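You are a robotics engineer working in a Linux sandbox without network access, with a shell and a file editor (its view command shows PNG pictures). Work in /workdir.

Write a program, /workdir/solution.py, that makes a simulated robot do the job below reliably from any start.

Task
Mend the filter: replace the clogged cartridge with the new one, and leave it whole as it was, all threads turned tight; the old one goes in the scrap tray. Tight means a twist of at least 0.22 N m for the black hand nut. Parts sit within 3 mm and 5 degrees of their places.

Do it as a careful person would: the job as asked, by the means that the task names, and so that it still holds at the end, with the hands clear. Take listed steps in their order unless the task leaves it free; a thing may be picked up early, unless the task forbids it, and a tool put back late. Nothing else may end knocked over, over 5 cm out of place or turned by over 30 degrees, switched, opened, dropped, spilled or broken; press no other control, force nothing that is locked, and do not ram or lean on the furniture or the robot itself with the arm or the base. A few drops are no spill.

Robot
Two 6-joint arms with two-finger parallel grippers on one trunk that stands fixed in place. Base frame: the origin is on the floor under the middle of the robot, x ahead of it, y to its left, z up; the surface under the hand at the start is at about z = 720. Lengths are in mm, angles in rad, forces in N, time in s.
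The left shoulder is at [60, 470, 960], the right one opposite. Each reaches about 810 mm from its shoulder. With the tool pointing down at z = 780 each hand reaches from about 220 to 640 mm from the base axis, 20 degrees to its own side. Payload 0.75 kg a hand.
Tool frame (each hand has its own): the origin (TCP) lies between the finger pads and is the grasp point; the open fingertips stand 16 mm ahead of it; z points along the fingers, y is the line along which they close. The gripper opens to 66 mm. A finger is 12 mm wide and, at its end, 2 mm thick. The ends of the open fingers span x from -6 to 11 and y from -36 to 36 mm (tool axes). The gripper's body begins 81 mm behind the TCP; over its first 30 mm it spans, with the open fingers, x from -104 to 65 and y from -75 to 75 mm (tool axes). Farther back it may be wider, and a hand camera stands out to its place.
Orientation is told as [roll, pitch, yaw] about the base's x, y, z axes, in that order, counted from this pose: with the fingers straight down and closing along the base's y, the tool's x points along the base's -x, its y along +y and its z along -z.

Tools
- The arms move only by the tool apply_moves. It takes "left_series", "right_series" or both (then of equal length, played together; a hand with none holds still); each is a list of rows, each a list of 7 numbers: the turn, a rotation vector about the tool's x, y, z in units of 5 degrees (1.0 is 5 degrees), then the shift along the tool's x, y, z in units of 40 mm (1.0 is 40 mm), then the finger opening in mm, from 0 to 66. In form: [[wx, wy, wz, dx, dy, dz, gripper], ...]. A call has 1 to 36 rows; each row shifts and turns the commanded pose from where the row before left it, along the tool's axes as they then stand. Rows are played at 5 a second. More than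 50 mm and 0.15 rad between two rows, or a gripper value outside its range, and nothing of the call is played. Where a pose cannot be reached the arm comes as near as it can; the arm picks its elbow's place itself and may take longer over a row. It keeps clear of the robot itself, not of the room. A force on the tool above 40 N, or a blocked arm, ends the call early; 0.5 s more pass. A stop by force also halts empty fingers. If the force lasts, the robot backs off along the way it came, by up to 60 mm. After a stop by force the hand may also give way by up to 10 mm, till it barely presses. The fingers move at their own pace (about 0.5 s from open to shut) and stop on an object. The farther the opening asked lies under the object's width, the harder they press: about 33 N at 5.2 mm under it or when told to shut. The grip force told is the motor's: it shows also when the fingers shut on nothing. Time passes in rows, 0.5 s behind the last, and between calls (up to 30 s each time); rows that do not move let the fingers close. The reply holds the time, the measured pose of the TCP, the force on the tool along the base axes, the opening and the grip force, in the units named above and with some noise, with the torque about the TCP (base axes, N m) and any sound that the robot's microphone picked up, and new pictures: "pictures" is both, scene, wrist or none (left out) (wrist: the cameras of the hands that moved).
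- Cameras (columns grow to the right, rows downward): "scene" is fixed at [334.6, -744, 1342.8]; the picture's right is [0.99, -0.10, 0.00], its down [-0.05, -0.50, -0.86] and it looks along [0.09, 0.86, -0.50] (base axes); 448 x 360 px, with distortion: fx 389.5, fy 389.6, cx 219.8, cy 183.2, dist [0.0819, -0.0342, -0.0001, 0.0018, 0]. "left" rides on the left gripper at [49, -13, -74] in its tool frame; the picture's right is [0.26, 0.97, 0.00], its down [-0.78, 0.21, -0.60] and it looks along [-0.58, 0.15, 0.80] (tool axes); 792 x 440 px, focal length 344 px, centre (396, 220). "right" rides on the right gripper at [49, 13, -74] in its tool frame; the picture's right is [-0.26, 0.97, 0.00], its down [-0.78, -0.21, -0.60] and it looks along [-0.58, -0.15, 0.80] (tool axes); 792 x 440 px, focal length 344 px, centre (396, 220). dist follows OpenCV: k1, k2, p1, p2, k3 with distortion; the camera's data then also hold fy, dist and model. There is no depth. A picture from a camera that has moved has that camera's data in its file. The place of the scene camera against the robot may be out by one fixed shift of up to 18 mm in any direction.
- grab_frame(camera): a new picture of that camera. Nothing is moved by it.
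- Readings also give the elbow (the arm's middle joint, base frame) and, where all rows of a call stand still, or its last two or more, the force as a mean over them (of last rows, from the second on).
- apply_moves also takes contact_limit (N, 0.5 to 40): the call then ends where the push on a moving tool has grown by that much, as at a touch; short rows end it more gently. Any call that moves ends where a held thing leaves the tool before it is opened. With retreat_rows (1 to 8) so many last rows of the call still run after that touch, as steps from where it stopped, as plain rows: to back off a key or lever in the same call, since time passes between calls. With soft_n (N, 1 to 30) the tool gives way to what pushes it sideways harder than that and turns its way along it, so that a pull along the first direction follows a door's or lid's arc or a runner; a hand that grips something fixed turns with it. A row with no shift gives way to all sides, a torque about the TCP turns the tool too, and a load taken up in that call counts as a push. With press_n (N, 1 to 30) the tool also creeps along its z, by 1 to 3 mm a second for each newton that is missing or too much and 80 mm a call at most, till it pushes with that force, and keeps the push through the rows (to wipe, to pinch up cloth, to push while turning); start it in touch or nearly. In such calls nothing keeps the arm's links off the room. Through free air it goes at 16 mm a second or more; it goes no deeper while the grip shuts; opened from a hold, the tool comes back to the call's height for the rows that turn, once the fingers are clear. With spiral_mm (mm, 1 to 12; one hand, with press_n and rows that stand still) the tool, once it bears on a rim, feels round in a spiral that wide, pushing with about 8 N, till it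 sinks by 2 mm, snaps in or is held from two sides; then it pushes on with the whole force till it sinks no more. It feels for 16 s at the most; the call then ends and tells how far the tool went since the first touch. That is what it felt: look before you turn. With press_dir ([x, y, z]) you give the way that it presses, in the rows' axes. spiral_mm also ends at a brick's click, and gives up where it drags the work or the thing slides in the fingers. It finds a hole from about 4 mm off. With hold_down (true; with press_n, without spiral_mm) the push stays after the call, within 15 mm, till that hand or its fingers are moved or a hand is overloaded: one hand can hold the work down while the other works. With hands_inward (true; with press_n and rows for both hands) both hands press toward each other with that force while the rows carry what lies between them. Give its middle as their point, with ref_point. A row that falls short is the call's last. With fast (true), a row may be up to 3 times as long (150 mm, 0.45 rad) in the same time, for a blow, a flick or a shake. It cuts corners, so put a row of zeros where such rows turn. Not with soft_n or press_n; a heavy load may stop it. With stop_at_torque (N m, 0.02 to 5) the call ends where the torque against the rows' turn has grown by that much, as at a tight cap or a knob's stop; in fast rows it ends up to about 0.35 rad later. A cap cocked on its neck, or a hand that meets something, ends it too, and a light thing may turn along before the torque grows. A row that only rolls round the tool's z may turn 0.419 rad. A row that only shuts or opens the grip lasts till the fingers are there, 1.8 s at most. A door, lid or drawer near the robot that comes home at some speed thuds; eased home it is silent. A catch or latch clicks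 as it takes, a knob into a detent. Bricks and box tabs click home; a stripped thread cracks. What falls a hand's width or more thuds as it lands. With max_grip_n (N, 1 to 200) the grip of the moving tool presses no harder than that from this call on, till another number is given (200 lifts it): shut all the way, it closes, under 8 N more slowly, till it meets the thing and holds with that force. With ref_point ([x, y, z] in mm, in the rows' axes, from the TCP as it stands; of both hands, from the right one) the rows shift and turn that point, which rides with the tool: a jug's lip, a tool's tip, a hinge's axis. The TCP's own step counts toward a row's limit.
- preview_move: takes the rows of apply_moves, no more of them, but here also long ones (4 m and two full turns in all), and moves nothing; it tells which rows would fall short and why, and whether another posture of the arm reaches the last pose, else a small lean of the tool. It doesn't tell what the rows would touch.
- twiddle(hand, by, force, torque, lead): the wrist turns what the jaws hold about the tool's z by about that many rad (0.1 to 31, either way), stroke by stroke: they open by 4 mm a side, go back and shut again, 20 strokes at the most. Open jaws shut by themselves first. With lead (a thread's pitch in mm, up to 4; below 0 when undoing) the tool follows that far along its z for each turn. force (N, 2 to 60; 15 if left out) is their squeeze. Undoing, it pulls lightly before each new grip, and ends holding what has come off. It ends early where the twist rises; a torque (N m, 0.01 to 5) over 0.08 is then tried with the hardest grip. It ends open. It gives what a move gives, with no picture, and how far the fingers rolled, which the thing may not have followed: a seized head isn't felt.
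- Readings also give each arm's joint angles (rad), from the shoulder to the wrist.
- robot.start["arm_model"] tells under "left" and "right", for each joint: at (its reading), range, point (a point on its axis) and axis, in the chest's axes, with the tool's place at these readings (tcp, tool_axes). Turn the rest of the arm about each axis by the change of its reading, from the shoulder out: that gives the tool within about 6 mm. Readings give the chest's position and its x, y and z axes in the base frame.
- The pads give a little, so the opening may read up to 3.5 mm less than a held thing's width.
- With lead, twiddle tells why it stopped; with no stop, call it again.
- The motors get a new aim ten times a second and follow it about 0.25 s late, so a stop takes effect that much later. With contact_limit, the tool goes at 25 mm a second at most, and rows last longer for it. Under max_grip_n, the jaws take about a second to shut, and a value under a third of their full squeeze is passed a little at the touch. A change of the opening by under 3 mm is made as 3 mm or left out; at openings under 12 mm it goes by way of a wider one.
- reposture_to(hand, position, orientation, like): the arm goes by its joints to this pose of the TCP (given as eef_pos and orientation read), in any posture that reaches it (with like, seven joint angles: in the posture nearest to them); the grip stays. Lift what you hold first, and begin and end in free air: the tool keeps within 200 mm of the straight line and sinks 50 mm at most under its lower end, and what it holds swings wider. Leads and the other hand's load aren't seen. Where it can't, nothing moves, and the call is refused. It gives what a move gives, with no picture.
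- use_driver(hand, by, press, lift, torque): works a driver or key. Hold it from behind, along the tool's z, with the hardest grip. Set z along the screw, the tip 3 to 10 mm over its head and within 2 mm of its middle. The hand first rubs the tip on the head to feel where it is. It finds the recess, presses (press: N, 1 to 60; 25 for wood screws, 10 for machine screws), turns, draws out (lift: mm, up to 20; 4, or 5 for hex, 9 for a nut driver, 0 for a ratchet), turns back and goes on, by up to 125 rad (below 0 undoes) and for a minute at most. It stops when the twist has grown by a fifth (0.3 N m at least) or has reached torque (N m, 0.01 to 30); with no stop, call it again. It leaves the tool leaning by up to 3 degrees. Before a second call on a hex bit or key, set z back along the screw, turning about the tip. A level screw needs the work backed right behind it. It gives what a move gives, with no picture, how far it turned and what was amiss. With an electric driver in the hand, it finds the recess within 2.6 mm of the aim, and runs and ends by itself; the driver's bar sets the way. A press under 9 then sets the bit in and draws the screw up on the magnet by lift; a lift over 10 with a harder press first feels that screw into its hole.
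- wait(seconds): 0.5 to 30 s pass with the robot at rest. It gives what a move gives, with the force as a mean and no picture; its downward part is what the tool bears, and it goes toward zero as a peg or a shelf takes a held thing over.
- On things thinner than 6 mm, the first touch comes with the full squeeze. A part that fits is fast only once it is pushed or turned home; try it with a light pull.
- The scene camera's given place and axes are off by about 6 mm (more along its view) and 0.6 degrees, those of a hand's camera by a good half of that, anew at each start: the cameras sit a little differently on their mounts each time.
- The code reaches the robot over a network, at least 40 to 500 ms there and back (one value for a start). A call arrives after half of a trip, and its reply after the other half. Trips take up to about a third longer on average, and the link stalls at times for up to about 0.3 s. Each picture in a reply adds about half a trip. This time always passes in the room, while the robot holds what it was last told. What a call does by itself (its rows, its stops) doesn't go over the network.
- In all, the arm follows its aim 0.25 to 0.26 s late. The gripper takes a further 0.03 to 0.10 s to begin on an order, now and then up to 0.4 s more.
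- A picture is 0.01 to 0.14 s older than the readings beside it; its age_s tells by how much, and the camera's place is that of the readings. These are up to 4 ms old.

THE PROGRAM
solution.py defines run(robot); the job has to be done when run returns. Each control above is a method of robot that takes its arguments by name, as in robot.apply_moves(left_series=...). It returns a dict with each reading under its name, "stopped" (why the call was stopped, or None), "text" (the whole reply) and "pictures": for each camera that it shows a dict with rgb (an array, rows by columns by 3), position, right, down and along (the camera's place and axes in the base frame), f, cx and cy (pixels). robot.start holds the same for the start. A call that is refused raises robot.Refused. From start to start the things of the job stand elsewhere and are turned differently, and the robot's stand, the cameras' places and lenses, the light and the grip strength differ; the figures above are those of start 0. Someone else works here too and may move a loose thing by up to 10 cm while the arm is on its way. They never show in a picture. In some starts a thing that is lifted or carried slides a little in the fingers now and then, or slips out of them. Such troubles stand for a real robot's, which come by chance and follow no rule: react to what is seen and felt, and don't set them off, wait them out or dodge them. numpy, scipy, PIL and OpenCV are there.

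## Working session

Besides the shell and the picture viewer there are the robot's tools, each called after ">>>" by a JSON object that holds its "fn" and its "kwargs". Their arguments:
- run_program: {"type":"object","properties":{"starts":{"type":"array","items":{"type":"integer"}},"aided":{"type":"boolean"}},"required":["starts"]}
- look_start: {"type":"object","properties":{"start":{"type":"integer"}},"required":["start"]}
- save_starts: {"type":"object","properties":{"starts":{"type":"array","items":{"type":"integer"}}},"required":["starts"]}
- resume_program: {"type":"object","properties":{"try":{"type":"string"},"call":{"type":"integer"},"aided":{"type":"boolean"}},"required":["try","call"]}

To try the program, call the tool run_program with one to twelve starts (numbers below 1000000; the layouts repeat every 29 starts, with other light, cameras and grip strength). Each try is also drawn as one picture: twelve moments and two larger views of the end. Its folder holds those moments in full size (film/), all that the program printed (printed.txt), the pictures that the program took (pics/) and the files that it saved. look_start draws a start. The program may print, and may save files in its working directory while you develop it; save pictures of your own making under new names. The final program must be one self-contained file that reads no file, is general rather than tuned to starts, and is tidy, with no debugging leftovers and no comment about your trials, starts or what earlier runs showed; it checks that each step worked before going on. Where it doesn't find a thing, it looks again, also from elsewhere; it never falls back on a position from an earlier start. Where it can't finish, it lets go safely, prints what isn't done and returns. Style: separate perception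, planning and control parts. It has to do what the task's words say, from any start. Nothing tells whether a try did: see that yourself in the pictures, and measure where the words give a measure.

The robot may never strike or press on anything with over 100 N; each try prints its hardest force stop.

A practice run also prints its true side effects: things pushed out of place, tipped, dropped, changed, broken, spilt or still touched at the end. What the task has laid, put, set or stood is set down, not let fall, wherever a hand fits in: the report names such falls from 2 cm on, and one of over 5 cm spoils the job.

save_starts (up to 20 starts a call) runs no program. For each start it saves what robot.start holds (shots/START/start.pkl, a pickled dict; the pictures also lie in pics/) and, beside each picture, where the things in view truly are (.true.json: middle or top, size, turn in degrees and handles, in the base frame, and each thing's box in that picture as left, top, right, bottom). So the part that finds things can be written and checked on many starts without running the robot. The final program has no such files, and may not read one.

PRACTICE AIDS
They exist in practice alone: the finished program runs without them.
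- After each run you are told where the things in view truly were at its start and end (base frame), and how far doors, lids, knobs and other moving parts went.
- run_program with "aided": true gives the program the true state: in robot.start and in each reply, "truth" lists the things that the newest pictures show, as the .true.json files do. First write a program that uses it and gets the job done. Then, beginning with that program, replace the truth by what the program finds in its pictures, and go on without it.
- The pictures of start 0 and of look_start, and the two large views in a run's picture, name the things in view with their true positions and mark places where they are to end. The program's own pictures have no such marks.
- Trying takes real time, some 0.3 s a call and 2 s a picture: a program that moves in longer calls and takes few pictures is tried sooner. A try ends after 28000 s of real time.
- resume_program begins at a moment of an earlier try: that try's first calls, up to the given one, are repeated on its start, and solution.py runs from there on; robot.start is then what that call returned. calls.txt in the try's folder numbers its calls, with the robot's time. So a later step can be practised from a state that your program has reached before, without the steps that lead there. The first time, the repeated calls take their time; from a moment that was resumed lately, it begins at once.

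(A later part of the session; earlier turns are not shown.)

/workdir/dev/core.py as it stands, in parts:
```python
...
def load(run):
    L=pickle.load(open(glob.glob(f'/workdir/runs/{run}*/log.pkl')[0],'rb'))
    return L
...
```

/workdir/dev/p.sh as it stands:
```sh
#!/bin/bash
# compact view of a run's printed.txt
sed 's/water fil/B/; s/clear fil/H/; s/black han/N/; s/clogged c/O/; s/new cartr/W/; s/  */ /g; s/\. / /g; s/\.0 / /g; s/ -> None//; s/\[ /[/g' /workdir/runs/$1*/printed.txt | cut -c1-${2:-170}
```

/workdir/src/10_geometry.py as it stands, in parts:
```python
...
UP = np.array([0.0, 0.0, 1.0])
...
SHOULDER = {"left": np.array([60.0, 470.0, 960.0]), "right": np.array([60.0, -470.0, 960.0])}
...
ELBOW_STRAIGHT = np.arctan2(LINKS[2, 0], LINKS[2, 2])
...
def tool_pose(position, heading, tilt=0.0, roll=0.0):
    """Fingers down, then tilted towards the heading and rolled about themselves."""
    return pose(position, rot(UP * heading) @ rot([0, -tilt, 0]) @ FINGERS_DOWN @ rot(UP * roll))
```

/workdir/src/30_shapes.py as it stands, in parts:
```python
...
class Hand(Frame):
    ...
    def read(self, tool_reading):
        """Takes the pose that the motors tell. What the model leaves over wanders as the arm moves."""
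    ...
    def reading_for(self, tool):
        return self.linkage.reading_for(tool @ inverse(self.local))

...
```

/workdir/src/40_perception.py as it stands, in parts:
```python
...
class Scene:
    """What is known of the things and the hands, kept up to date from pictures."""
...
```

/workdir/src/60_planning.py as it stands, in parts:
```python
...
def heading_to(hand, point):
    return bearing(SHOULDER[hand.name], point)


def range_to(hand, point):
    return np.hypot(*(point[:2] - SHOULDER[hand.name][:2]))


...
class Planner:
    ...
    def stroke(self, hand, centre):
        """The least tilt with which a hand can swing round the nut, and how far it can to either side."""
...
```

```bash
cd /workdir; cat src/20_estimation.py src/30_shapes.py; cat dev/z.py dev/devfit.py
```

```text
# ======================================================================================
# Estimation: one Kalman filter over the arms' errors and the things' poses
# ======================================================================================

def spread(shift, turn):
    """Six standard deviations; either half may be given as one number or as three."""
    return np.r_[np.broadcast_to(shift, 3), np.broadcast_to(turn, 3)].astype(float)


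class Belief:
    """The covariance of the errors of all frames, six numbers for each."""

    def __init__(self):
        self.frames = []
        self.covariance = np.zeros((0, 0))

    def add(self, frame, sigma):
        self.frames.append(frame)
        self.covariance = block_diag(self.covariance, np.diag(sigma ** 2))
        return slice(len(self.covariance) - 6, len(self.covariance))

    def save(self):
        return self.covariance.copy(), [(frame.parent, frame.local) for frame in self.frames]

    def restore(self, saved):
        self.covariance = saved[0].copy()
        for frame, (parent, local) in zip(self.frames, saved[1]):
            frame.parent, frame.local = parent, local

    def update(self, measure, stages):
        """Iterated update; returns by how many standard deviations the frames had to move.

        measure(stage) gives the Jacobian of what was measured, its information matrix and its pull.
        """
        total = np.zeros(len(self.covariance))
        for stage in stages:
            jacobian, information, pull = measure(stage)
            cross = self.covariance @ jacobian.T
            weight = np.linalg.inv(np.eye(len(pull)) + information @ jacobian @ cross)
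            force = weight @ (pull + information @ jacobian @ total)
            step, total = cross @ force - total, cross @ force
            for frame in self.frames:
                frame.correct(step[frame.index])
        self.covariance -= cross @ weight @ information @ cross.T
        self.covariance = (self.covariance + self.covariance.T) / 2
        return np.sqrt(max(force @ jacobian @ total, 0.0))


class Frame:
    """A pose against a parent frame (None: the room), known up to a small motion in its own axes."""

    def __init__(self, belief, parent, local, sigma):
        self.belief, self.parent, self.local = belief, parent, local
        self.index = belief.add(self, sigma)

    def pose(self):
        return self.parent.pose() @ self.local if self.parent else self.local

    def position(self):
        return self.pose()[:3, 3]

    def motions(self):
        return adjoint(self.pose())

    def jacobian(self):
        result = self.parent.jacobian() if self.parent else np.zeros((6, len(self.belief.covariance)))
        result[:, self.index] += self.motions()
        return result

    def correct(self, step):
        self.local = self.local @ pose(step[:3], step[3:])

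    def loosen(self, sigma):
        self.belief.covariance[self.index, self.index] += np.diag(sigma ** 2)

    def reset(self, parent, local, sigma):
        self.parent, self.local = parent, local
        self.belief.covariance[self.index] = self.belief.covariance[:, self.index] = 0
        self.loosen(sigma)


class Linkage(Frame):
    """The end of an arm: its joints are read with fixed offsets, which are what is estimated."""

    def __init__(self, belief, shoulder, sigma):
        super().__init__(belief, shoulder, np.zeros(6), sigma)
        self.reading = np.zeros(6)

    def pose(self):
        return self.parent.pose() @ forward(self.reading + self.local)[0]

    def motions(self):
        return adjoint(self.parent.pose()) @ forward(self.reading + self.local)[1]

    def correct(self, step):
        self.local = self.local + step

    def reading_for(self, tool):
        return backward(inverse(self.parent.pose()) @ tool) - self.local


# ======================================================================================
# Perception, part 1: the shapes and colours of the things
# ======================================================================================

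# Mean and spread of ln(blue/green), ln(red/green) and ln(green), each less that of the table top.
COLOURS = {
    "wood": ((0.00, 0.00, -0.05), (0.08, 0.05, 0.35)),
    "pale": ((0.40, -0.11, 0.25), (0.14, 0.08, 0.28)),
    "dark": ((0.50, -0.14, -1.15), (0.14, 0.09, 0.45)),
    "blue": ((0.97, -0.59, -0.70), (0.16, 0.14, 0.50)),
    "red": ((0.40, 0.93, -1.10), (0.22, 0.22, 0.50)),
    "brown": ((0.15, 0.22, -0.50), (0.12, 0.09, 0.40)),
}
SIDES = np.array([[np.cos(a), np.sin(a), 0] for a in np.arange(16) * np.pi / 8] + [UP, -UP])


def rings(*profile, lobes=0.0):
    """Corners of a round piece from (radius, height) pairs; lobes makes it six-sided."""
    angle = np.arange(48) * np.pi / 24
    scale = 1 - lobes * np.cos(3 * angle) ** 2
    return np.vstack([np.c_[r * scale * np.cos(angle), r * scale * np.sin(angle), 0 * angle + z] for r, z in profile])


def block(x_range, y_range, corner, *profile):
    """Corners of a box with round upright edges, from (inset, height) pairs."""
    angle = (np.linspace(0, 1, 8) + np.arange(4)[:, None]).ravel() * np.pi / 2
    x = np.where(np.repeat([1, 0, 0, 1], 8), x_range[1] - corner, x_range[0] + corner)
    y = np.where(np.repeat([1, 1, 0, 0], 8), y_range[1] - corner, y_range[0] + corner)
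    return np.vstack([np.c_[x + (corner - inset) * np.cos(angle), y + (corner - inset) * np.sin(angle), 0 * angle + z]
                      for inset, z in profile])


class Part:
    """A convex piece of a thing. One without a colour is not looked for, but it hides and obstructs."""

    def __init__(self, points, colour=None):
        self.points, self.colour = points, colour
        self.extent = (points @ SIDES.T).max(0)
        self.skin = points[::max(1, len(points) // 32)]

    def distances(self, points):
        """How far points in the thing's frame lie outside each bounding plane."""
        return points @ SIDES.T - self.extent

    def hides(self, eye, points, margin):
        near, far = self.distances(eye) - margin, self.distances(points) - margin
        crossing = near / np.where(near == far, 1e-9, near - far)
        enters = np.where(near > 0, np.where(far > 0, np.inf, crossing), 0).max(1)
        leaves = np.where((near <= 0) & (far > 0), crossing, 1).min(1)
        return enters <= leaves


def cartridge_parts(colour):
    return [Part(rings((21.6, 0), (21.85, 0.3), (21.85, 5.4)), "dark"), Part(rings((21.5, 5.4), (21.5, 94.6)), colour),
            Part(rings((21.85, 94.6), (21.85, 99.7), (21.6, 100)), "dark")]


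# Every thing has its origin in the middle of its underside; the base has it under the rod.
SHAPES = {
    "base": [Part(block((-55, 95.4), (-50, 50), 18.7, (2.5, 0), (0, 2.3), (0, 23), (2.9, 26)), "pale"),
             Part(rings((4, 26), (4, 154))),
             Part(block((62, 78), (-8, 8), 7, (0, 26), (0, 104))),
             Part(block((66, 142), (-6, 6), 5, (0, 68), (0, 104))),
             Part(block((14, 26), (50, 68), 1, (0, 7), (0, 19)))],
    "housing": [Part(rings((29.3, 0.6), (29.3, 6.9)), "blue"), Part(rings((28.5, 8), (28.5, 109))),
                Part(rings((29.8, 110), (29.8, 116.1), (27.9, 118)), "blue")],
    "nut": [Part(rings((10.1, 0), (10.1, 13.4)), "dark"),
            Part(rings((18.7, 13.4), (18.7, 24.5), (16.7, 26), lobes=0.19), "dark")],
    "old cartridge": cartridge_parts("brown"),
    "new cartridge": cartridge_parts("pale"),
    "tray": [Part(block((-75, 75), (-69.7, 69.7), 11.5, (2.4, 0), (0, 32.3), (1.2, 33.5)), "red")],
}

# How high above the table each part's underside lies in the whole filter.
SEATS = {"old cartridge": 34.0, "new cartridge": 34.0, "housing": 26.0, "nut": 144.0}
WIDTH = {"nut": 35.5, "housing": 58.6, "old cartridge": 43.2, "new cartridge": 43.2}  # as the fingers read it
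ROD_TOP, TRAY_FLOOR, THREAD_PITCH, THREAD_LENGTH = 154.0, 4.0, 1.25, 7.2

# The hand, in the tool frame. A finger's points are given outwards from the face of its pad.
FINGER_TIP = np.array([[15.2, 15.7, -18], [8.7, 0.2, 15.6], [-1.2, -0.2, 14.56], [-15.7, 3.85, -24.9]])
FINGER_ROOT = np.array([[20, 34, -42], [20, 75, -55], [-27, 6, -55], [-20, 75, -62]])
GRIPPER_BODY = Part(block((-104, 65), (-75, 75), 20, (0, -200), (0, -81)))
CAMERA_BODY = Part(block((35, 80), (-36, 36), 5, (0, -105), (0, -62)))
CAMERA_MOUNT = {
    "left": pose([48.5, -12.8, -74.5], Rotation.from_matrix(
        [[0.2559, -0.7759, -0.5766], [0.9667, 0.2053, 0.1528], [0, -0.5965, 0.8026]]).as_matrix()),
    "right": pose([48.6, 12.7, -73.7], Rotation.from_matrix(
        [[-0.2559, -0.7759, -0.5766], [0.9667, -0.2053, -0.1528], [0, -0.5965, 0.8026]]).as_matrix()),
}


def finger_points(points, gap, side):
    return (points + [0, gap / 2, 0]) * [1, side, 1]


def hand_parts(gap):
    sections = [[(-7, 12, 0, 8, 0), (-2, 9, 0, 2, 16)], [(-16, 16, 0, 19, -25), (-7, 12, 0, 8, 0)],
                [(-25, 22, 0, 42, -81), (-16, 16, 0, 19, -25)]]
    fingers = [np.array([[x, y, z] for x0, x1, y0, y1, z in section for x in (x0, x1) for y in (y0, y1)])
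               for section in sections]
    return [GRIPPER_BODY, CAMERA_BODY] + [Part(finger_points(f, gap, side)) for f in fingers for side in (1, -1)]


class Thing(Frame):
    """A rigid thing of the job. It is unknown until it has been found."""

    def __init__(self, belief, name):
        super().__init__(belief, None, pose(), spread(0, 0))
        self.name, self.parts, self.known = name, SHAPES[name], False
        corners = np.vstack([part.points for part in self.parts])
        self.height, self.radius = corners[:, 2].max(), np.hypot(*corners[:, :2].T).max()

    def outline(self, view):
        """For each coloured part: points on its outline (base frame), their outward normals, the colour."""
        frame = self.pose()
        for part in self.parts:
            corners = apply(frame, part.points)
            pixels, depth = view.project(corners)
            if part.colour and depth.min() > 15:
                loop = cv2.convexHull(pixels.astype(np.float32), returnPoints=False).ravel()
                yield *view.trace(corners[np.r_[loop, loop[0]]]), part


class Hand(Frame):
    """The tool frame, with the arm's chain of frames behind it and the camera's on it."""

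    def __init__(self, belief, side):
        shoulder = Frame(belief, None, pose(SHOULDER[side]), spread(4, (0.015, 0.015, 0.001)))
        self.linkage = Linkage(belief, shoulder, np.array([0.02, 0.02, 0.02, 0.05, 0.035, 0.05]))
        super().__init__(belief, self.linkage, pose(), spread(0, 0))
        self.mount = Frame(belief, self, CAMERA_MOUNT[side], spread(3, 0.005))
        self.camera = Frame(belief, self.mount, pose(), spread(0, 0))
        self.name, self.gap = side, 66.0

    @property
    def parts(self):
        return hand_parts(self.gap)

    def read(self, tool_reading):
        """Takes the pose that the motors tell. What the model leaves over wanders as the arm moves."""
        reading = backward(pose(-SHOULDER[self.name]) @ tool_reading)
        kept = np.exp(-np.linalg.norm(reading - self.linkage.reading) / 0.7)
        self.linkage.reading = reading
        self.local = blend(pose(), self.local, kept)
        self.belief.covariance[self.index] *= kept
        self.belief.covariance[:, self.index] *= kept
        self.loosen(spread(0.5, 0.0015) * np.sqrt(1 - kept ** 2))

    def reading_for(self, tool):
        return self.linkage.reading_for(tool @ inverse(self.local))

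    def outline(self, view):
        for side in (1, -1):
            corners = finger_points(FINGER_TIP, self.gap, side)
            yield *view.trace(apply(self.pose(), corners)), Part(corners, "shade")
exec(open('/workdir/dev/core.py').read())
L=load(sys.argv[1]); ims=[]
for a in sys.argv[2:]:
    i,name,dz,half,*o=a.split(','); S,v=at(L,int(i)); t=[t for n,t in S.things.items() if n.startswith(name)][0]
    ims.append(zoom(S,v,apply(t.pose(),UP*float(dz)),float(half),over=not o)); cv2.putText(ims[-1],i,(3,14),0,.5,(0,255,255),1)
sheet(ims,min(4,len(ims)))
np.set_printoptions(precision=1, suppress=True, linewidth=200)
_run0=Fit.run; FITS=[]
def _run(s,*a,**k):
    r=_run0(s,*a,**k)
    if r is not None and not (r and isinstance(s.things[0],Hand)): FITS.append('%s%s %d %.2f %.1f'%(s.things[0].name[:4].strip(),'' if r else ' NO',s.count,s.support,s.surprise))
    return r
Fit.run=_run
def snapshot(J):
    S=J.scene
    return dict(cov=S.belief.covariance.copy(),frames=[(S.belief.frames.index(f.parent) if f.parent else None,f.local) for f in S.belief.frames],known=[t.known for t in S.things.values()],
        readings=[h.linkage.reading for h in S.hands.values()],gaps=[h.gap for h in S.hands.values()],bare=S.bare.copy(),wood=dict(S.wood),
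        arms=[{k:np.copy(v) if isinstance(v,np.ndarray) else v for k,v in vars(a).items() if k not in('rig','hand')} for a in J.arms.values()])
def restore(J,st):
    S=J.scene; F=S.belief.frames; S.belief.covariance=st['cov'].astype(float)
    for f,(p,l) in zip(F,st['frames']): f.parent=None if p is None else F[p]; f.local=l
    for t,k in zip(S.things.values(),st['known']): t.known=k
    for h,r,g in zip(S.hands.values(),st['readings'],st['gaps']): h.linkage.reading=r; h.gap=g
    S.bare=st['bare']; S.wood=st['wood']
    for a,v in zip(J.arms.values(),st['arms']): vars(a).update(v)
_look0=Looking.look
def _look(s,arm,*a,**k):
    FITS.clear(); r=_look0(s,arm,*a,**k); rb=s.rig.robot
    print('#%d'%(len(rb.log)-1),arm.side[0],' | '.join(FITS[:9]),*['  [%s %s lean %.1f]'%(t.name[:4],t.position()-s.base.position(),np.degrees(lean(t.pose()))) for t in s.scene.things.values() if isinstance(t.parent,Hand)])
    if VERBOSE: truth(s.rig,VERBOSE)
    rb.note(state=snapshot(s))
    return r
Looking.look=_look
VERBOSE=[]
def traced(cls,*names):
    for n in names:
        def wrap(f,n=n):
            def g(s,*a,**k):
                rig=s.rig; tag=' '.join(getattr(x,'name',getattr(x,'side','')) if not isinstance(x,(int,float)) else '%.2f'%x for x in a)
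                if cls is not Arm: print('#%d t%.0f > %s %s'%(len(rig.robot.log)-1,rig.reply['clock'],n,tag))
                r=f(s,*a,**k)
                if cls is Arm: state(s,'%s %s -> %s'%(n,tag,str(r)[:60]))
                elif isinstance(r,(bool,float,np.bool_)): print('    < %s %s'%(n,r))
                return r
            return g
        if hasattr(cls,n): setattr(cls,n,wrap(getattr(cls,n)))
def show(S,names):
    for n in names:
        t=S.things[n]; print('   ',n,t.position(),'yaw %.1f'%np.degrees(np.arctan2(t.pose()[1,0],t.pose()[0,0])))
def truth(rig,names):
    d=rig.robot.log[-1][2]; ts=d.get('truth',[]); b=[t for t in ts if 'base' in t['name']]; o=np.zeros(3)
    if b: y=np.radians(b[0]['yaw']); o=np.array(b[0]['centre'])-rot(UP*y)@[43.3,9,77]
    print('      T',*['%s %s y%s t%s |'%(t['name'][:9],np.array(t['centre'])-(o if 'base' not in t['name'] else 0),t['yaw'],t.get('tilt')) for t in ts if 'centre' in t and any(n in t['name'] for n in names)])
def state(arm,tag=''):
    print('#%d'%(len(arm.rig.robot.log)-1),tag,arm.hand.position(),'Fz',arm.value('ft_force')[2],'Tz',arm.value('wrist_torque')[2],'gap',arm.hand.gap,'q5 %.3f'%arm.hand.linkage.reading[5],(arm.rig.reply['stopped'] or '')[:120])
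```

```bash
cd /workdir; dev/p.sh 019_start54 150 | grep -n -E "^#(27[0-9]|28[0-9]|29[0-9]|30[0-4]) [lr] "; python3 dev/z.py 019_start54 282,base,60,130 290,base,60,130 297,base,60,130 435,base,60,130; cat dev/core.py | head -40
```

```text
187:#275 r new 231 0.85 0.7 | tray 31 0.77 0.4 [new [129.3 21.8 37 ] lean 0.3]
190:#277 r new 231 0.90 0.3 [new [-2.9 -0.2 165.4] lean 0.6]
191:#279 l base 103 0.57 0.6 | base NO 96 0.55 2.1 | hous 33 0.58 0.4 | hous NO 32 0.59 0.3 | new 87 0.79 0.4 | tray 188 0.90 0.6 [new [-2.7 0.5 165.8] le
194:#281 r new 231 0.90 0.1 [new [-1.6 -0.3 162.8] lean 0.2]
195:#282 l base 103 0.61 0.3 | base NO 96 0.54 2 | hous 33 0.64 0.3 | new 85 0.79 0.7 | tray 188 0.90 0.5 [new [-1.5 -0.3 162.8] lean 0.3]
198:#289 r base 50 0.90 0.4 | new 232 0.64 0.4 | tray 68 0.99 1.3 [new [-1.5 0 58 ] lean 0.1]
199:#290 l base 90 0.45 0.2 | base 84 0.63 2 | hous 21 0.58 0.2 | hous 21 0.70 0.2 | new 77 0.65 0.6 | tray 185 0.89 0.4 [new [-13.8 15.3 57.9] lean 0.1]
201:#296 r base NO 53 0.00 0 | base 51 0.95 1.4 | new 231 0.68 1 | tray 68 0.99 0.8 [new [0.6 -5.4 58.3] lean 0.3]
202:#297 l base 89 0.46 0.2 | base 83 0.60 2.1 | hous 24 0.65 0.2 | new 74 0.73 0.6 | tray 184 0.88 0.2 [new [-12.5 10.3 58.3] lean 0.3]
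204:#303 r base NO 50 0.00 0 | base 54 0.96 1.6 | new 231 0.75 0.8 | tray 64 0.99 0.8 [new [-1.4 -6.2 61.2] lean 0.8]
205:#304 l base 88 0.48 0.9 | base 82 0.68 2.2 | hous 27 0.72 0.3 | new 74 0.78 0.3 | tray 183 0.89 0.3 [new [-15.8 10.6 61.1] lean 0.8]
import glob,pickle,sys,json,time
for _f in sorted(glob.glob('/workdir/src/*.py')): exec(compile(open(_f).read(),_f,'exec'))
np.set_printoptions(precision=1, suppress=True, linewidth=200)
def load(run):
    L=pickle.load(open(glob.glob(f'/workdir/runs/{run}*/log.pkl')[0],'rb'))
    return L
def rgb(p): return dict(p,rgb=cv2.imdecode(p['png'],1)[...,::-1].copy()) if 'png' in p else p
def reading(d,h): return pose(d[h+'_eef_pos'],Rotation.from_euler('xyz',d[h+'_orientation']).as_matrix()@FINGERS_DOWN)
def draw(S,view,things=None,s=1,gain=1.2,label=''):
    im=cv2.resize(np.clip(view.image[...,::-1]*gain,0,255).astype(np.uint8),None,fx=s,fy=s,interpolation=cv2.INTER_CUBIC)
    m=cv2.resize(view.clear.astype(np.uint8),None,fx=s,fy=s)==0; im[m]=im[m]*0.7+np.array([40,0,40])
    things=things or [t for t in S.things.values() if t.known]+[view.hand]
    for t,c,P,px,n in Fit(view,things,S.solids()).arcs():
        d,ok=view.edges(px,n,c,2); ok=ok*(np.abs(d)<1.2)
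        for p,o in zip(px,ok): cv2.circle(im,tuple(np.int32(((p+.5)*s-.5)*16)),14,(0,255,0) if o>.9 else (255,200,0) if o else (0,0,255),-1,16,4)
    im=im[::-1,::-1].copy(); cv2.putText(im,label,(3,14),0,.5,(0,255,255),1); return im
def sheet(ims,cols=2,f='/workdir/dev/m.png',sc=1):
    ims=[cv2.resize(i,None,fx=sc,fy=sc,interpolation=cv2.INTER_AREA) for i in ims]
    H=max(i.shape[0] for i in ims);W=max(i.shape[1] for i in ims)
    ims=[np.pad(i,((0,H-i.shape[0]),(0,W-i.shape[1]),(0,0))) for i in ims]
    while len(ims)%cols: ims.append(ims[0]*0)
    cv2.imwrite(f,np.vstack([np.hstack(ims[i:i+cols]) for i in range(0,len(ims),cols)]))
def yaw(T): return np.degrees(np.arctan2(T[1,0],T[0,0]))
def at(L,i):
    """Scene and view at log entry i (a look)."""
    d=L[i][2]; st=[n['state'] for n in L[i][2].get('notes',[]) if 'state' in n]
    j=i
    while not st: j-=1; st=[n['state'] for n in L[j][2].get('notes',[]) if 'state' in n]
    st=st[-1]; S=Scene(); F=S.belief.frames; S.belief.covariance=st['cov'].astype(float)
    for f,(p,l) in zip(F,st['frames']): f.parent=None if p is None else F[p]; f.local=l
    for t,k in zip(S.things.values(),st['known']): t.known=k
    for h,r,g in zip(S.hands.values(),st['readings'],st['gaps']): h.linkage.reading=r; h.gap=g
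    (c,p),=d['pictures'].items()
    if j!=i: return S,S.view(c,rgb(p))
    return S,View(rgb(p),S.hands[c],S.wood[c])
def zoom(S,v,X,half,size=400,over=True,gain=1.6):
    c,z=v.project(np.array(X,float)); w=int(half*v.focal/z); s=size/2/w
    M=np.array([[s,0,size/2-c[0]*s],[0,s,size/2-c[1]*s]]); im=cv2.warpAffine(np.clip(v.image[...,::-1]*gain,0,255).astype(np.uint8),M,(size,size),flags=cv2.INTER_CUBIC)
    if over:
        for t,col,P,px,n in Fit(v,[t for t in S.things.values() if t.known],S.solids()).arcs():
```

View /workdir/dev/m.png

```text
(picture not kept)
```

```bash
cd /workdir; cat > dev/reach.py <<'E'
exec(open('/workdir/dev/core.py').read())
S=Scene(); P=Planner(S)
# farthest range at which upright strokes work
h=S.hands['right']
for r in range(440,620,10):
    c=SHOULDER['right']*[1,1,0]+[r*np.cos(.5),r*np.sin(.5),886]
    j=h.reading_for(tool_pose(c,heading_to(h,c),0)); j2=h.reading_for(tool_pose(c+UP*28,heading_to(h,c),0))
    print(r,P.stroke(h,c),j.round(2).tolist(),j2.round(2).tolist())
print(ELBOW_STRAIGHT)
for s in range(29):
    T=None
    for f in glob.glob(f'/workdir/shots/{s}/pics/*.true.json')+glob.glob(f'/workdir/shots/{s}/*.true.json'):
        d=json.load(open(f)); d=d if isinstance(d,list) else d.get('things',d)
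        for t in d:
            if t['name']=='black hand nut': T=t
    if T:
        c=np.array(T['centre']); print(s,c[:2],[int(range_to(x,c)) for x in S.hands.values()],end=' | ')
E
python3 dev/reach.py; ls shots/5 shots/5/pics 2>/dev/null | head -20
```

```text
440 (0.0, 2.6) [0.5, 0.39, 1.63, 0.0, 1.13, 0.0] [0.5, 0.35, 1.58, 0.0, 1.21, 0.0]
450 (0.0, 2.6) [0.5, 0.42, 1.58, 0.0, 1.15, 0.0] [0.5, 0.39, 1.53, 0.0, 1.22, -0.0]
460 (0.0, 2.6) [0.5, 0.45, 1.53, 0.0, 1.17, -0.0] [0.5, 0.42, 1.48, 0.0, 1.24, 0.0]
470 (0.0, 2.6) [0.5, 0.48, 1.47, 0.0, 1.19, -0.0] [0.5, 0.45, 1.43, 0.0, 1.26, -0.0]
480 (0.0, 2.6) [0.5, 0.51, 1.42, 0.0, 1.21, -0.0] [0.5, 0.48, 1.37, 0.0, 1.29, -0.0]
490 (0.0, 2.6) [0.5, 0.55, 1.36, 0.0, 1.23, 0.0] [0.5, 0.52, 1.31, 0.0, 1.31, 0.0]
500 (0.0, 2.6) [0.5, 0.58, 1.3, 0.0, 1.26, 0.0] [0.5, 0.55, 1.25, 0.0, 1.33, 0.0]
510 (0.0, 2.6) [0.5, 0.62, 1.24, 0.0, 1.29, 0.0] [0.5, 0.59, 1.19, 0.0, 1.36, -0.0]
520 (0.0, 2.6) [0.5, 0.65, 1.17, 0.0, 1.31, -0.0] [0.5, 0.63, 1.12, 0.0, 1.39, 0.0]
530 (0.0, 2.6) [0.5, 0.69, 1.1, 0.0, 1.35, 0.0] [0.5, 0.67, 1.05, 0.0, 1.42, -0.0]
540 (0.0, 2.6) [0.5, 0.74, 1.03, 0.0, 1.38, -0.0] [0.5, 0.72, 0.97, 0.0, 1.46, -0.0]
550 (0.0, 2.6) [0.5, 0.78, 0.94, 0.0, 1.42, 0.0] [0.5, 0.77, 0.88, 0.0, 1.5, -0.0]
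560 (0.0, 2.6) [0.5, 0.83, 0.85, 0.0, 1.46, 0.0] [0.5, 0.82, 0.77, 0.0, 1.55, 0.0]
570 (0.0, 2.6) [0.5, 0.89, 0.74, 0.0, 1.51, 0.0] [0.5, 0.89, 0.65, 0.0, 1.61, 0.0]
580 (0.06, 1.5000000000000002) [0.5, 0.96, 0.6, 0.0, 1.58, 0.0] [0.5, 0.98, 0.47, 0.0, 1.69, -0.0]
590 (0.12, 1.0999999999999999) [0.5, 1.07, 0.38, 0.0, 1.69, 0.0] [0.5, 1.12, 0.2, 0.0, 1.83, -0.0]
600 (0.25, 1.0999999999999999) [0.5, 1.17, 0.2, 0.0, 1.78, 0.0] [0.5, 1.12, 0.2, 0.0, 1.82, -0.0]
610 (0.35, 1.0999999999999999) [0.5, 1.17, 0.2, 0.0, 1.77, 0.0] [0.5, 1.13, 0.2, 0.0, 1.82, 0.0]
0.1959528369882137
0 [ 485. -136.] [740, 540] | 1 [448. -49.] [648, 572] | 2 [415.  91.] [519, 663] | 3 [376. -31.] [592, 540] | 4 [432.  65.] [549, 651] | 5 [526. 114.] [586, 747] | 6 [447.  59.] [564, 655] | 7 [405.  50.] [543, 624] | 8 [ 396. -172.] [724, 449] | 9 [419. -94.] [668, 519] | 10 [390.  81.] [510, 642] | 11 [419.  26.] [570, 612] | 12 [ 456. -232.] [805, 462] | 13 [ 369. -190.] [728, 416] | 14 [ 345. -211.] [738, 385] | 15 [531. 105.] [595, 743] | 16 [382.  17.] [555, 583] | 17 [ 412. -143.] [706, 480] | 18 [447.  49.] [571, 647] | 19 [377. -48.] [607, 527] | 20 [369.   6.] [557, 567] | 21 [423.  53.] [552, 636] | 22 [454.  40.] [583, 644] | 23 [341.  17.] [533, 562] | 24 [365.  39.] [528, 593] | 25 [392. -69.] [633, 520] | 26 [ 518. -232.] [838, 516] | 27 [ 454. -113.] [703, 531] | 28 [349.   5.] [547, 556] | shots/5:
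pics
start.pkl

shots/5/pics:
000_left.json
000_left.png
000_left.true.json
000_right.json
000_right.png
000_right.true.json
000_scene.json
000_scene.png
000_scene.true.json
```

```bash
cd /workdir; cat src/10_geometry.py; for r in 44 54 55; do echo == $r; dev/p.sh 019_start$r 200 | grep -E "^#[0-9]+ [lr] " | grep -E "base( NO)? [0-9]+ [0-9.]+ [0-9.]+ \| base " | grep -vE "\| base NO" | cut -c1-75 | head -30; done
```

```text
"""Mend the water filter: nut off, housing off, swap the cartridge, housing on, nut tight.

Parts of this file: geometry, estimation, perception, control, planning, the job.
Lengths are in mm and angles in rad; a pose is a 4 x 4 matrix in the robot's base frame.
"""
import cv2
import numpy as np
from scipy.linalg import block_diag
from scipy.spatial.transform import Rotation


class Trouble(Exception):
    """A step cannot be finished."""


class Lost(Trouble):
    """A thing is not, or no longer, where it was believed to be."""

    def __init__(self, thing, how):
        super().__init__(f"the {thing.name} {how}")
        self.thing = thing


# ======================================================================================
# Geometry
# ======================================================================================

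TABLE = 720.0
UP = np.array([0.0, 0.0, 1.0])
FINGERS_DOWN = np.diag([-1.0, 1.0, -1.0])
HANDS = ("left", "right")

SHOULDER = {"left": np.array([60.0, 470.0, 960.0]), "right": np.array([60.0, -470.0, 960.0])}
LINKS = np.array([[0, 0, 0], [0, 0, 0], [59.55, 0, 300], [0, 0, 300], [0, 0, 0], [0, 0, 0]])
JOINT_AXES = np.eye(3)[[2, 1, 1, 2, 1, 2]]
HAND_LENGTH = 199.7
UPPER_ARM, FOREARM = np.linalg.norm(LINKS[2:4], axis=1)
ELBOW_STRAIGHT = np.arctan2(LINKS[2, 0], LINKS[2, 2])


def rot(vector):
    return cv2.Rodrigues(np.asarray(vector, float))[0]


def rotvec(matrix):
    return Rotation.from_matrix(matrix).as_rotvec()


def pose(position=(0, 0, 0), turn=(0, 0, 0)):
    """A pose from a position and a rotation vector or matrix."""
    result = np.eye(4)
    result[:3, :3] = turn if np.ndim(turn) == 2 else rot(turn)
    result[:3, 3] = position
    return result


def inverse(frame):
    return pose(-frame[:3, :3].T @ frame[:3, 3], frame[:3, :3].T)


def apply(frame, points):
    return np.asarray(points, float) @ frame[:3, :3].T + frame[:3, 3]


def difference(start, end):
    """Shift and turn from one pose to another, in the axes of the first."""
    step = inverse(start) @ end
    return np.r_[step[:3, 3], rotvec(step[:3, :3])]


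def adjoint(frame):
    """Turns a small motion in the frame's own axes into one in the base frame."""
    turn, result = frame[:3, :3], np.zeros((6, 6))
    result[:3, :3] = result[3:, 3:] = turn
    result[:3, 3:] = np.cross(frame[:3, 3], turn.T).T
    return result


def raised(frame, height):
    return pose(UP * height) @ frame


def swung(frame, centre, angle):
    """The pose, turned about the upright line through a point."""
    return pose(centre, UP * angle) @ pose(-centre) @ frame


def lean(frame):
    """The angle between the frame's z axis and the upright line."""
    return np.arccos(min(abs(frame[2, 2]), 1.0))


def righted(frame):
    """The nearest turn whose z axis points up."""
    axis = np.cross(frame[:3, 2], UP)
    size = np.linalg.norm(axis)
    return rot(axis / max(size, 1e-9) * np.arctan2(size, frame[2, 2])) @ frame[:3, :3]


def blend(start, end, share):
    step = difference(start, end) * share
    return start @ pose(step[:3], step[3:])


def forward(joints):
    """The tool's pose from the shoulder, and the small motion that each joint gives."""
    frame, screws = np.eye(4), []
    for link, axis, angle in zip(LINKS, JOINT_AXES, joints):
        frame = frame @ pose(link, axis * angle)
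        direction = frame[:3, :3] @ axis
        screws.append(np.r_[np.cross(frame[:3, 3], direction), direction])
    return frame @ pose(UP * HAND_LENGTH), np.array(screws).T


def backward(tool):
    """Joint angles, elbow up, for a tool pose from the shoulder; stretched out if too far."""
    x, y, z = tool[:3, 3] - HAND_LENGTH * tool[:3, 2]
    cosine = (x * x + y * y + z * z - UPPER_ARM ** 2 - FOREARM ** 2) / (2 * UPPER_ARM * FOREARM)
    bend, waist = np.arccos(np.clip(cosine, -1, 1)), np.arctan2(y, x)
    upper = np.arctan2(np.hypot(x, y), z) - np.arctan2(FOREARM * np.sin(bend), UPPER_ARM + FOREARM * np.cos(bend))
    wrist = (rot(UP * waist) @ rot([0, upper + bend, 0])).T @ tool[:3, :3]
    return np.array([waist, upper - ELBOW_STRAIGHT, bend + ELBOW_STRAIGHT, np.arctan2(wrist[1, 2], wrist[0, 2]),
                     np.arccos(np.clip(wrist[2, 2], -1, 1)), np.arctan2(wrist[2, 1], -wrist[2, 0])])


def bearing(origin, point):
    return np.arctan2(point[1] - origin[1], point[0] - origin[0])


def tool_pose(position, heading, tilt=0.0, roll=0.0):
    """Fingers down, then tilted towards the heading and rolled about themselves."""
    return pose(position, rot(UP * heading) @ rot([0, -tilt, 0]) @ FINGERS_DOWN @ rot(UP * roll))
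== 44
#8 r new 95 0.87 0.5 | tray 74 0.66 0.5 | base 133 0.68 1.2 | base 134 0.95
#221 l base 33 0.52 0.5 | base 31 0.68 0.2 | nut 99 0.71 0.9 | tray 63 0.70
#368 l base 58 0.45 1 | base 58 0.62 0.3 | hous 108 0.97 2.3 | nut 33 0.79 
#425 l base 149 0.51 2.1 | base 149 0.66 0.8 | nut 101 0.66 1.2 | tray 55 0
#709 l base 284 0.54 5.8 | base 292 0.73 3.2 | tray 71 0.49 1 | tray NO 69 
== 54
#126 r base 74 0.59 1.5 | base 73 0.76 0.4 | nut 25 1.00 0.2
#139 l base 79 0.47 0.1 | base 74 0.64 1.9 | hous 35 0.75 0.6 | new 73 0.79
#149 r base NO 172 0.05 1.9 | base 170 0.89 2 | new 116 0.87 0.5 | tray 108
#290 l base 90 0.45 0.2 | base 84 0.63 2 | hous 21 0.58 0.2 | hous 21 0.70 
#296 r base NO 53 0.00 0 | base 51 0.95 1.4 | new 231 0.68 1 | tray 68 0.99
#297 l base 89 0.46 0.2 | base 83 0.60 2.1 | hous 24 0.65 0.2 | new 74 0.73
#303 r base NO 50 0.00 0 | base 54 0.96 1.6 | new 231 0.75 0.8 | tray 64 0.
#304 l base 88 0.48 0.9 | base 82 0.68 2.2 | hous 27 0.72 0.3 | new 74 0.78
#310 r base NO 47 0.06 2.1 | base 51 0.89 1.4 | new 231 0.78 0.4 | tray 64 
#311 l base 88 0.41 0.2 | base 80 0.68 2.3 | hous 31 0.63 0.2 | new 70 0.76
#319 r base NO 53 0.19 0.6 | base 60 0.85 2 | new 230 0.76 0.9 | tray 69 0.
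#386 l base 102 0.51 0.3 | base 81 0.66 1.8 | hous 33 0.41 0.4 | hous NO 34
#392 r base NO 120 0.10 0.3 | base 51 0.94 1.7 | hous 169 0.49 1.7 | hous 1
#393 l base 113 0.46 0.2 | base 81 0.69 1.8 | hous 32 0.63 0.6 | tray 194 0
#399 r base NO 59 0.00 0.7 | base 50 0.94 1.6 | hous 163 0.79 3.1 | tray 70
#407 l base 102 0.50 0.3 | base 81 0.65 1.7 | hous 36 0.48 0.3 | hous NO 34
#417 r base NO 114 0.10 0.2 | base 49 0.92 1.7 | hous 164 0.66 3 | tray 62 
#418 l base 101 0.52 0.7 | base 80 0.68 1.8 | hous NO 35 0.37 0.7 | hous NO
#420 r base NO 111 0.17 0.5 | base 49 0.84 1.7 | hous 162 0.73 1.8 | tray 6
#421 l base 109 0.50 0.7 | base 80 0.64 1.8 | hous 35 0.65 0.7 | tray 193 0
#427 r base NO 55 0.07 0.1 | base 46 0.90 1.5 | hous 160 0.82 1.5 | tray 56
#428 l base 112 0.51 0.6 | base 81 0.66 1.8 | hous 34 0.66 0.6 | tray 193 0
#434 r base NO 54 0.08 0.2 | base 46 0.89 1.5 | hous 162 0.80 1.3 | tray 50
#435 l base 108 0.45 0.6 | base 79 0.68 1.8 | hous 34 0.67 0.6 | tray 193 0
#441 r base NO 52 0.02 0.4 | base 46 0.83 1.2 | hous 160 0.80 1.7 | tray 36
== 55
```

```bash
cd /workdir; python3 dev/tr.py 019_start44 0 800 | grep "look l" | grep rod | sed 's/ H \[[^]]*\] y[-0-9]* t[0-9]*//; s/look l //; s/ 720 *\]/]/' | cut -c1-110 | awk 'NR%2==0' | head -70; dev/p.sh 019_start44 120 | grep -E " > (undo|start_thread|run_down|tighten|recover)|Trouble"
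```

```text
20 rod [531.9 105.6] y-136 t0 N [531 105 877.] y-136 t0 est [531.3 107.6] y-136 nh -0.1
24 rod [531.9 105.6] y-136 t0 N [531 105 877.] y-136 t0 est [533.5 106.2] y-136 nh -0.1
29 rod [531.9 105.6] y-136 t0 N [531 105 877.] y-136 t0 est [533.7 106.1] y-136 nh -0.1
39 rod [531.9 105.6] y-136 t0 N [531 105 877.] y-136 t0 est [533.9 106 ] y-136 nh -0.1
54 rod [531.9 106.6] y-136 t0 N [531 106 877.] y-59 t0 est [533.9 106.3] y-136 nh 0.1
67 rod [531.3 108] y-135 t0 N [531 107 878.] y169 t0 est [533.7 107.5] y-135 nh 0.9
86 rod [529.9 109.8] y-133 t0 N [530 109 879.] y36 t0 est [533.1 109.8] y-134 nh 1.6
103 rod [530.9 109.8] y-133 t0 N [530 109 879.] y-117 t0 est [532.9 109.8] y-133 nh 2.4
120 rod [530.9 108] y-130 t0 N [531 108 880.] y133 t0 est [532.7 108.5] y-130 nh 3.3
134 rod [531.8 104.9] y-124 t0 N [532 104 881.] y2 t0 est [533.5 104.1] y-125 nh 4.0
149 rod [533 103.2] y-123 t0 N [532 103 882.] y151 t0 est [533.1 102.7] y-123 nh 4.5
165 rod [532.3 103.5] y-122 t0 N [532 103 883.] y43 t0 est [532.9 102.2] y-123 nh 5.2
185 rod [532.9 102] y-120 t0 N [533 101 883.] y-67 t0 est [532.9 100.4] y-121 nh 6.0
203 rod [534.6 98.7] y-117 t0 N [534 98 884.] y172 t0 est [533.2 96.8] y-117 nh 6.9
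221 rod [534.6 98.7] y-117 t0 N [400 250 899.] y-123 t0 est [534.2 96.6] y-118 nh -122.5
231 rod [534.6 98.7] y-117 t0 N [405 248 733.] y-123 t0 est [533.2 97.8] y-117 nh 576.0
236 rod [534.6 98.7] y-117 t0 N [405 248 733.] y-123 t0 est [532.4 98.4] y-117 nh 576.0
253 rod [534.6 98.7] y-117 t0 N [405 248 733.] y-123 t0 est [532.4 98.2] y-117 nh 576.0
263 rod [534.6 98.7] y-117 t0 N [405 248 733.] y-123 t0 est [532.2 98.4] y-117 nh 576.0
268 rod [534.6 98.7] y-117 t0 N [405 248 733.] y-123 t0 est [532.1 98.8] y-117 nh 576.0
282 rod [534.6 98.7] y-117 t0 N [405 248 733.] y-123 t0 est [532.1 98.4] y-117 nh 576.0
294 rod [534.6 98.7] y-117 t0 N [405 248 733.] y-123 t0 est [531.9 98 ] y-117 nh 576.0
325 rod [534.6 98.7] y-117 t0 N [405 248 733.] y-123 t0 est [532.2 98 ] y-117 nh 576.0
335 rod [534.6 98.7] y-117 t0 N [405 248 733.] y-123 t0 est [532.2 98 ] y-117 nh 576.0
348 rod [534.6 98.7] y-117 t0 N [405 248 733.] y-123 t0 est [532.1 98 ] y-117 nh 576.0
364 rod [534.6 98.7] y-117 t0 N [405 248 733.] y-123 t0 est [532.2 98.2] y-117 nh 576.0
370 rod [534.6 98.7] y-117 t0 N [405 248 733.] y-123 t0 est [533.3 98.3] y-117 nh 576.0
378 rod [534.6 98.7] y-117 t0 N [405 248 733.] y-123 t0 est [533.2 98.2] y-117 nh 576.0
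394 rod [534.6 98.7] y-117 t0 N [405 248 733.] y-123 t0 est [532.3 98.5] y-117 nh 576.0
410 rod [534.6 98.7] y-117 t0 N [405 248 733.] y-123 t0 est [532.2 98.6] y-117 nh 576.0
416 rod [534.6 98.7] y-117 t0 N [405 248 733.] y-123 t0 est [532.1 98.5] y-117 nh 576.0
425 rod [534.6 98.7] y-117 t0 N [533 98 901.] y-128 t0 est [533.5 98.2] y-118 nh -123.5
437 rod [533.9 99.9] y-116 t0 N [534 99 886.] y-78 t2 est [532 98.7] y-116 nh -122.9
453 rod [534.6 99.7] y-117 t0 N [534 99 884.] y41 t0 est [532.4 98.4] y-116 nh 6.4
480 rod [534.6 99.7] y-117 t0 N [535 99 883.] y-35 t0 est [532.9 98.1] y-117 nh 6.1
506 rod [536.4 99.5] y-118 t0 N [536 99 883.] y135 t0 est [534.5 98.1] y-117 nh 5.6
520 rod [538.1 100.2] y-119 t0 N [538 100 882.] y-105 t0 est [536.4 99.2] y-118 nh 4.6
535 rod [540.9 101] y-120 t0 N [541 100 881.] y4 t0 est [538.8 99.2] y-120 nh 3.8
553 rod [544.3 101.5] y-122 t0 N [543 102 880.] y116 t0 est [542.5 100.7] y-121 nh 2.7
570 rod [544.3 101.5] y-122 t0 N [544 101 879.] y-124 t0 est [542.8 100.8] y-121 nh 1.8
602 rod [544.3 102.5] y-122 t0 N [544 102 879.] y34 t0 est [542.9 100.7] y-121 nh 1.3
639 rod [542.3 103.5] y-122 t0 N [542 103 878.] y-166 t0 est [540.5 103 ] y-122 nh 0.5
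651 rod [542.3 103.5] y-122 t0 N [542 103 878.] y-166 t0 est [540.6 102.9] y-121 nh 0.5
676 rod [540.9 104] y-120 t0 N [541 104 878.] y117 t0 est [539.3 103.3] y-120 nh 0.2
688 rod [541.6 103.8] y-121 t0 N [541 104 877.] y-108 t0 est [539.6 103.2] y-120 nh -0.2
701 rod [544.2 110.8] y41 t0 N [545 111 877.] y46 t0 est [542.6 110.2] y-118 nh -0.2
717 rod [542.5 108.8] y-168 t0 N [542 109 877.] y-165 t0 est [540 107.5] y-100 nh -0.2
740 rod [542.9 119.2] y175 t0 N [543 120 877.] y177 t0 est [540.7 117.9] y-94 nh -0.2
#26 t59 > undo 
#410 t856 > start_thread 
#439 t918 > run_down left
#448 t943 > tighten left
#466 t980 > run_down left
#476 t1000 > tighten left
#496 t1038 > run_down left
#566 t1224 > tighten left
#587 t1266 > run_down left
#610 t1320 > tighten left
Trouble: the nut does not come tight
#630 t1360 > recover 
#648 t1393 > run_down left
#656 t1408 > tighten left
#672 t1438 > run_down left
#724 t1571 > tighten left
```

```bash
cd /workdir; cp -r src bak/src_1229c; ls runs; cat dev/devlog.py; python3 - <<'E'
exec(open('/workdir/dev/core.py').read())
L=load('019_start54'); print(json.dumps(L[290][2]['truth'])[:1500])
E
```

```text
002_start1
004_start0
005_start0
006_start0
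007_start20
007_start25
008_start20
009_start25
009_start28
011_start20
012_start25
013_start25
014_start25
015_start25
016_start25
017_start25
018_start25
019_start44
019_start54
019_start55


# ---- development wrapper (not part of the final program) ----
import pickle, time, traceback
class Logged:
    def __init__(s, robot):
        s.r = robot; s.start = robot.start; s.Refused = robot.Refused; s.log = []; s.rec('start', {}, robot.start)
    def rec(s, name, kw, r):
        d = {k: v for k, v in r.items() if k != 'pictures'}
        d['pictures'] = {c: {**{k: v for k, v in p.items() if k != 'rgb'}, 'png': cv2.imencode('.png', p['rgb'][..., ::-1])[1]} for c, p in (r.get('pictures') or {}).items()}
        s.log.append((name, kw, d))
    def note(s, **kw): s.log[-1][2].setdefault('notes', []).append(kw)
    def __getattr__(s, name):
        def f(**kw):
            r = getattr(s.r, name)(**kw); s.rec(name, kw, r); return r
        return f
    def save(s): pickle.dump(s.log, open('log.pkl', 'wb'))
np.set_printoptions(precision=1, suppress=True, linewidth=200)
[{"name": "water filter base", "centre": [392.0, -116.0, 797.0], "size": [195.0, 118.0, 154.0], "yaw": -97.0, "tilt": 0, "foot_top_z": [720.0, 874.0]}, {"name": "new cartridge", "centre": [387.0, -72.0, 828.0], "size": [44.0, 44.0, 100.0], "yaw": -162.0, "tilt": 1, "foot_top_z": [777.0, 878.0]}, {"name": "clear filter housing", "centre": [407.0, -453.0, 779.0], "size": [60.0, 60.0, 118.0], "yaw": -149.0, "tilt": 0, "foot_top_z": [720.0, 838.0]}, {"name": "black hand nut", "centre": [477.0, -311.0, 733.0], "size": [37.0, 37.0, 26.0], "yaw": -180.0, "tilt": 0, "foot_top_z": [720.0, 746.0]}, {"name": "clogged cartridge", "centre": [563.0, 139.0, 774.0], "size": [44.0, 44.0, 100.0], "yaw": -74.0, "tilt": 0, "foot_top_z":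 [724.0, 824.0]}, {"name": "filter scrap", "top": [560.0, 140.0, 724.0], "size": [144.0, 134.0], "yaw": -87.0}, {"name": "scrap tray", "centre": [560.0, 140.0, 737.0], "size": [150.0, 140.0, 35.0], "yaw": -87.0, "tilt": 0, "foot_top_z": [720.0, 755.0]}, {"name": "leaflet", "centre": [812.0, -7.0, 853.0], "size": [420.0, 193.0, 265.0], "yaw": -86.0, "tilt": 0, "foot_top_z": [720.0, 985.0]}]
```

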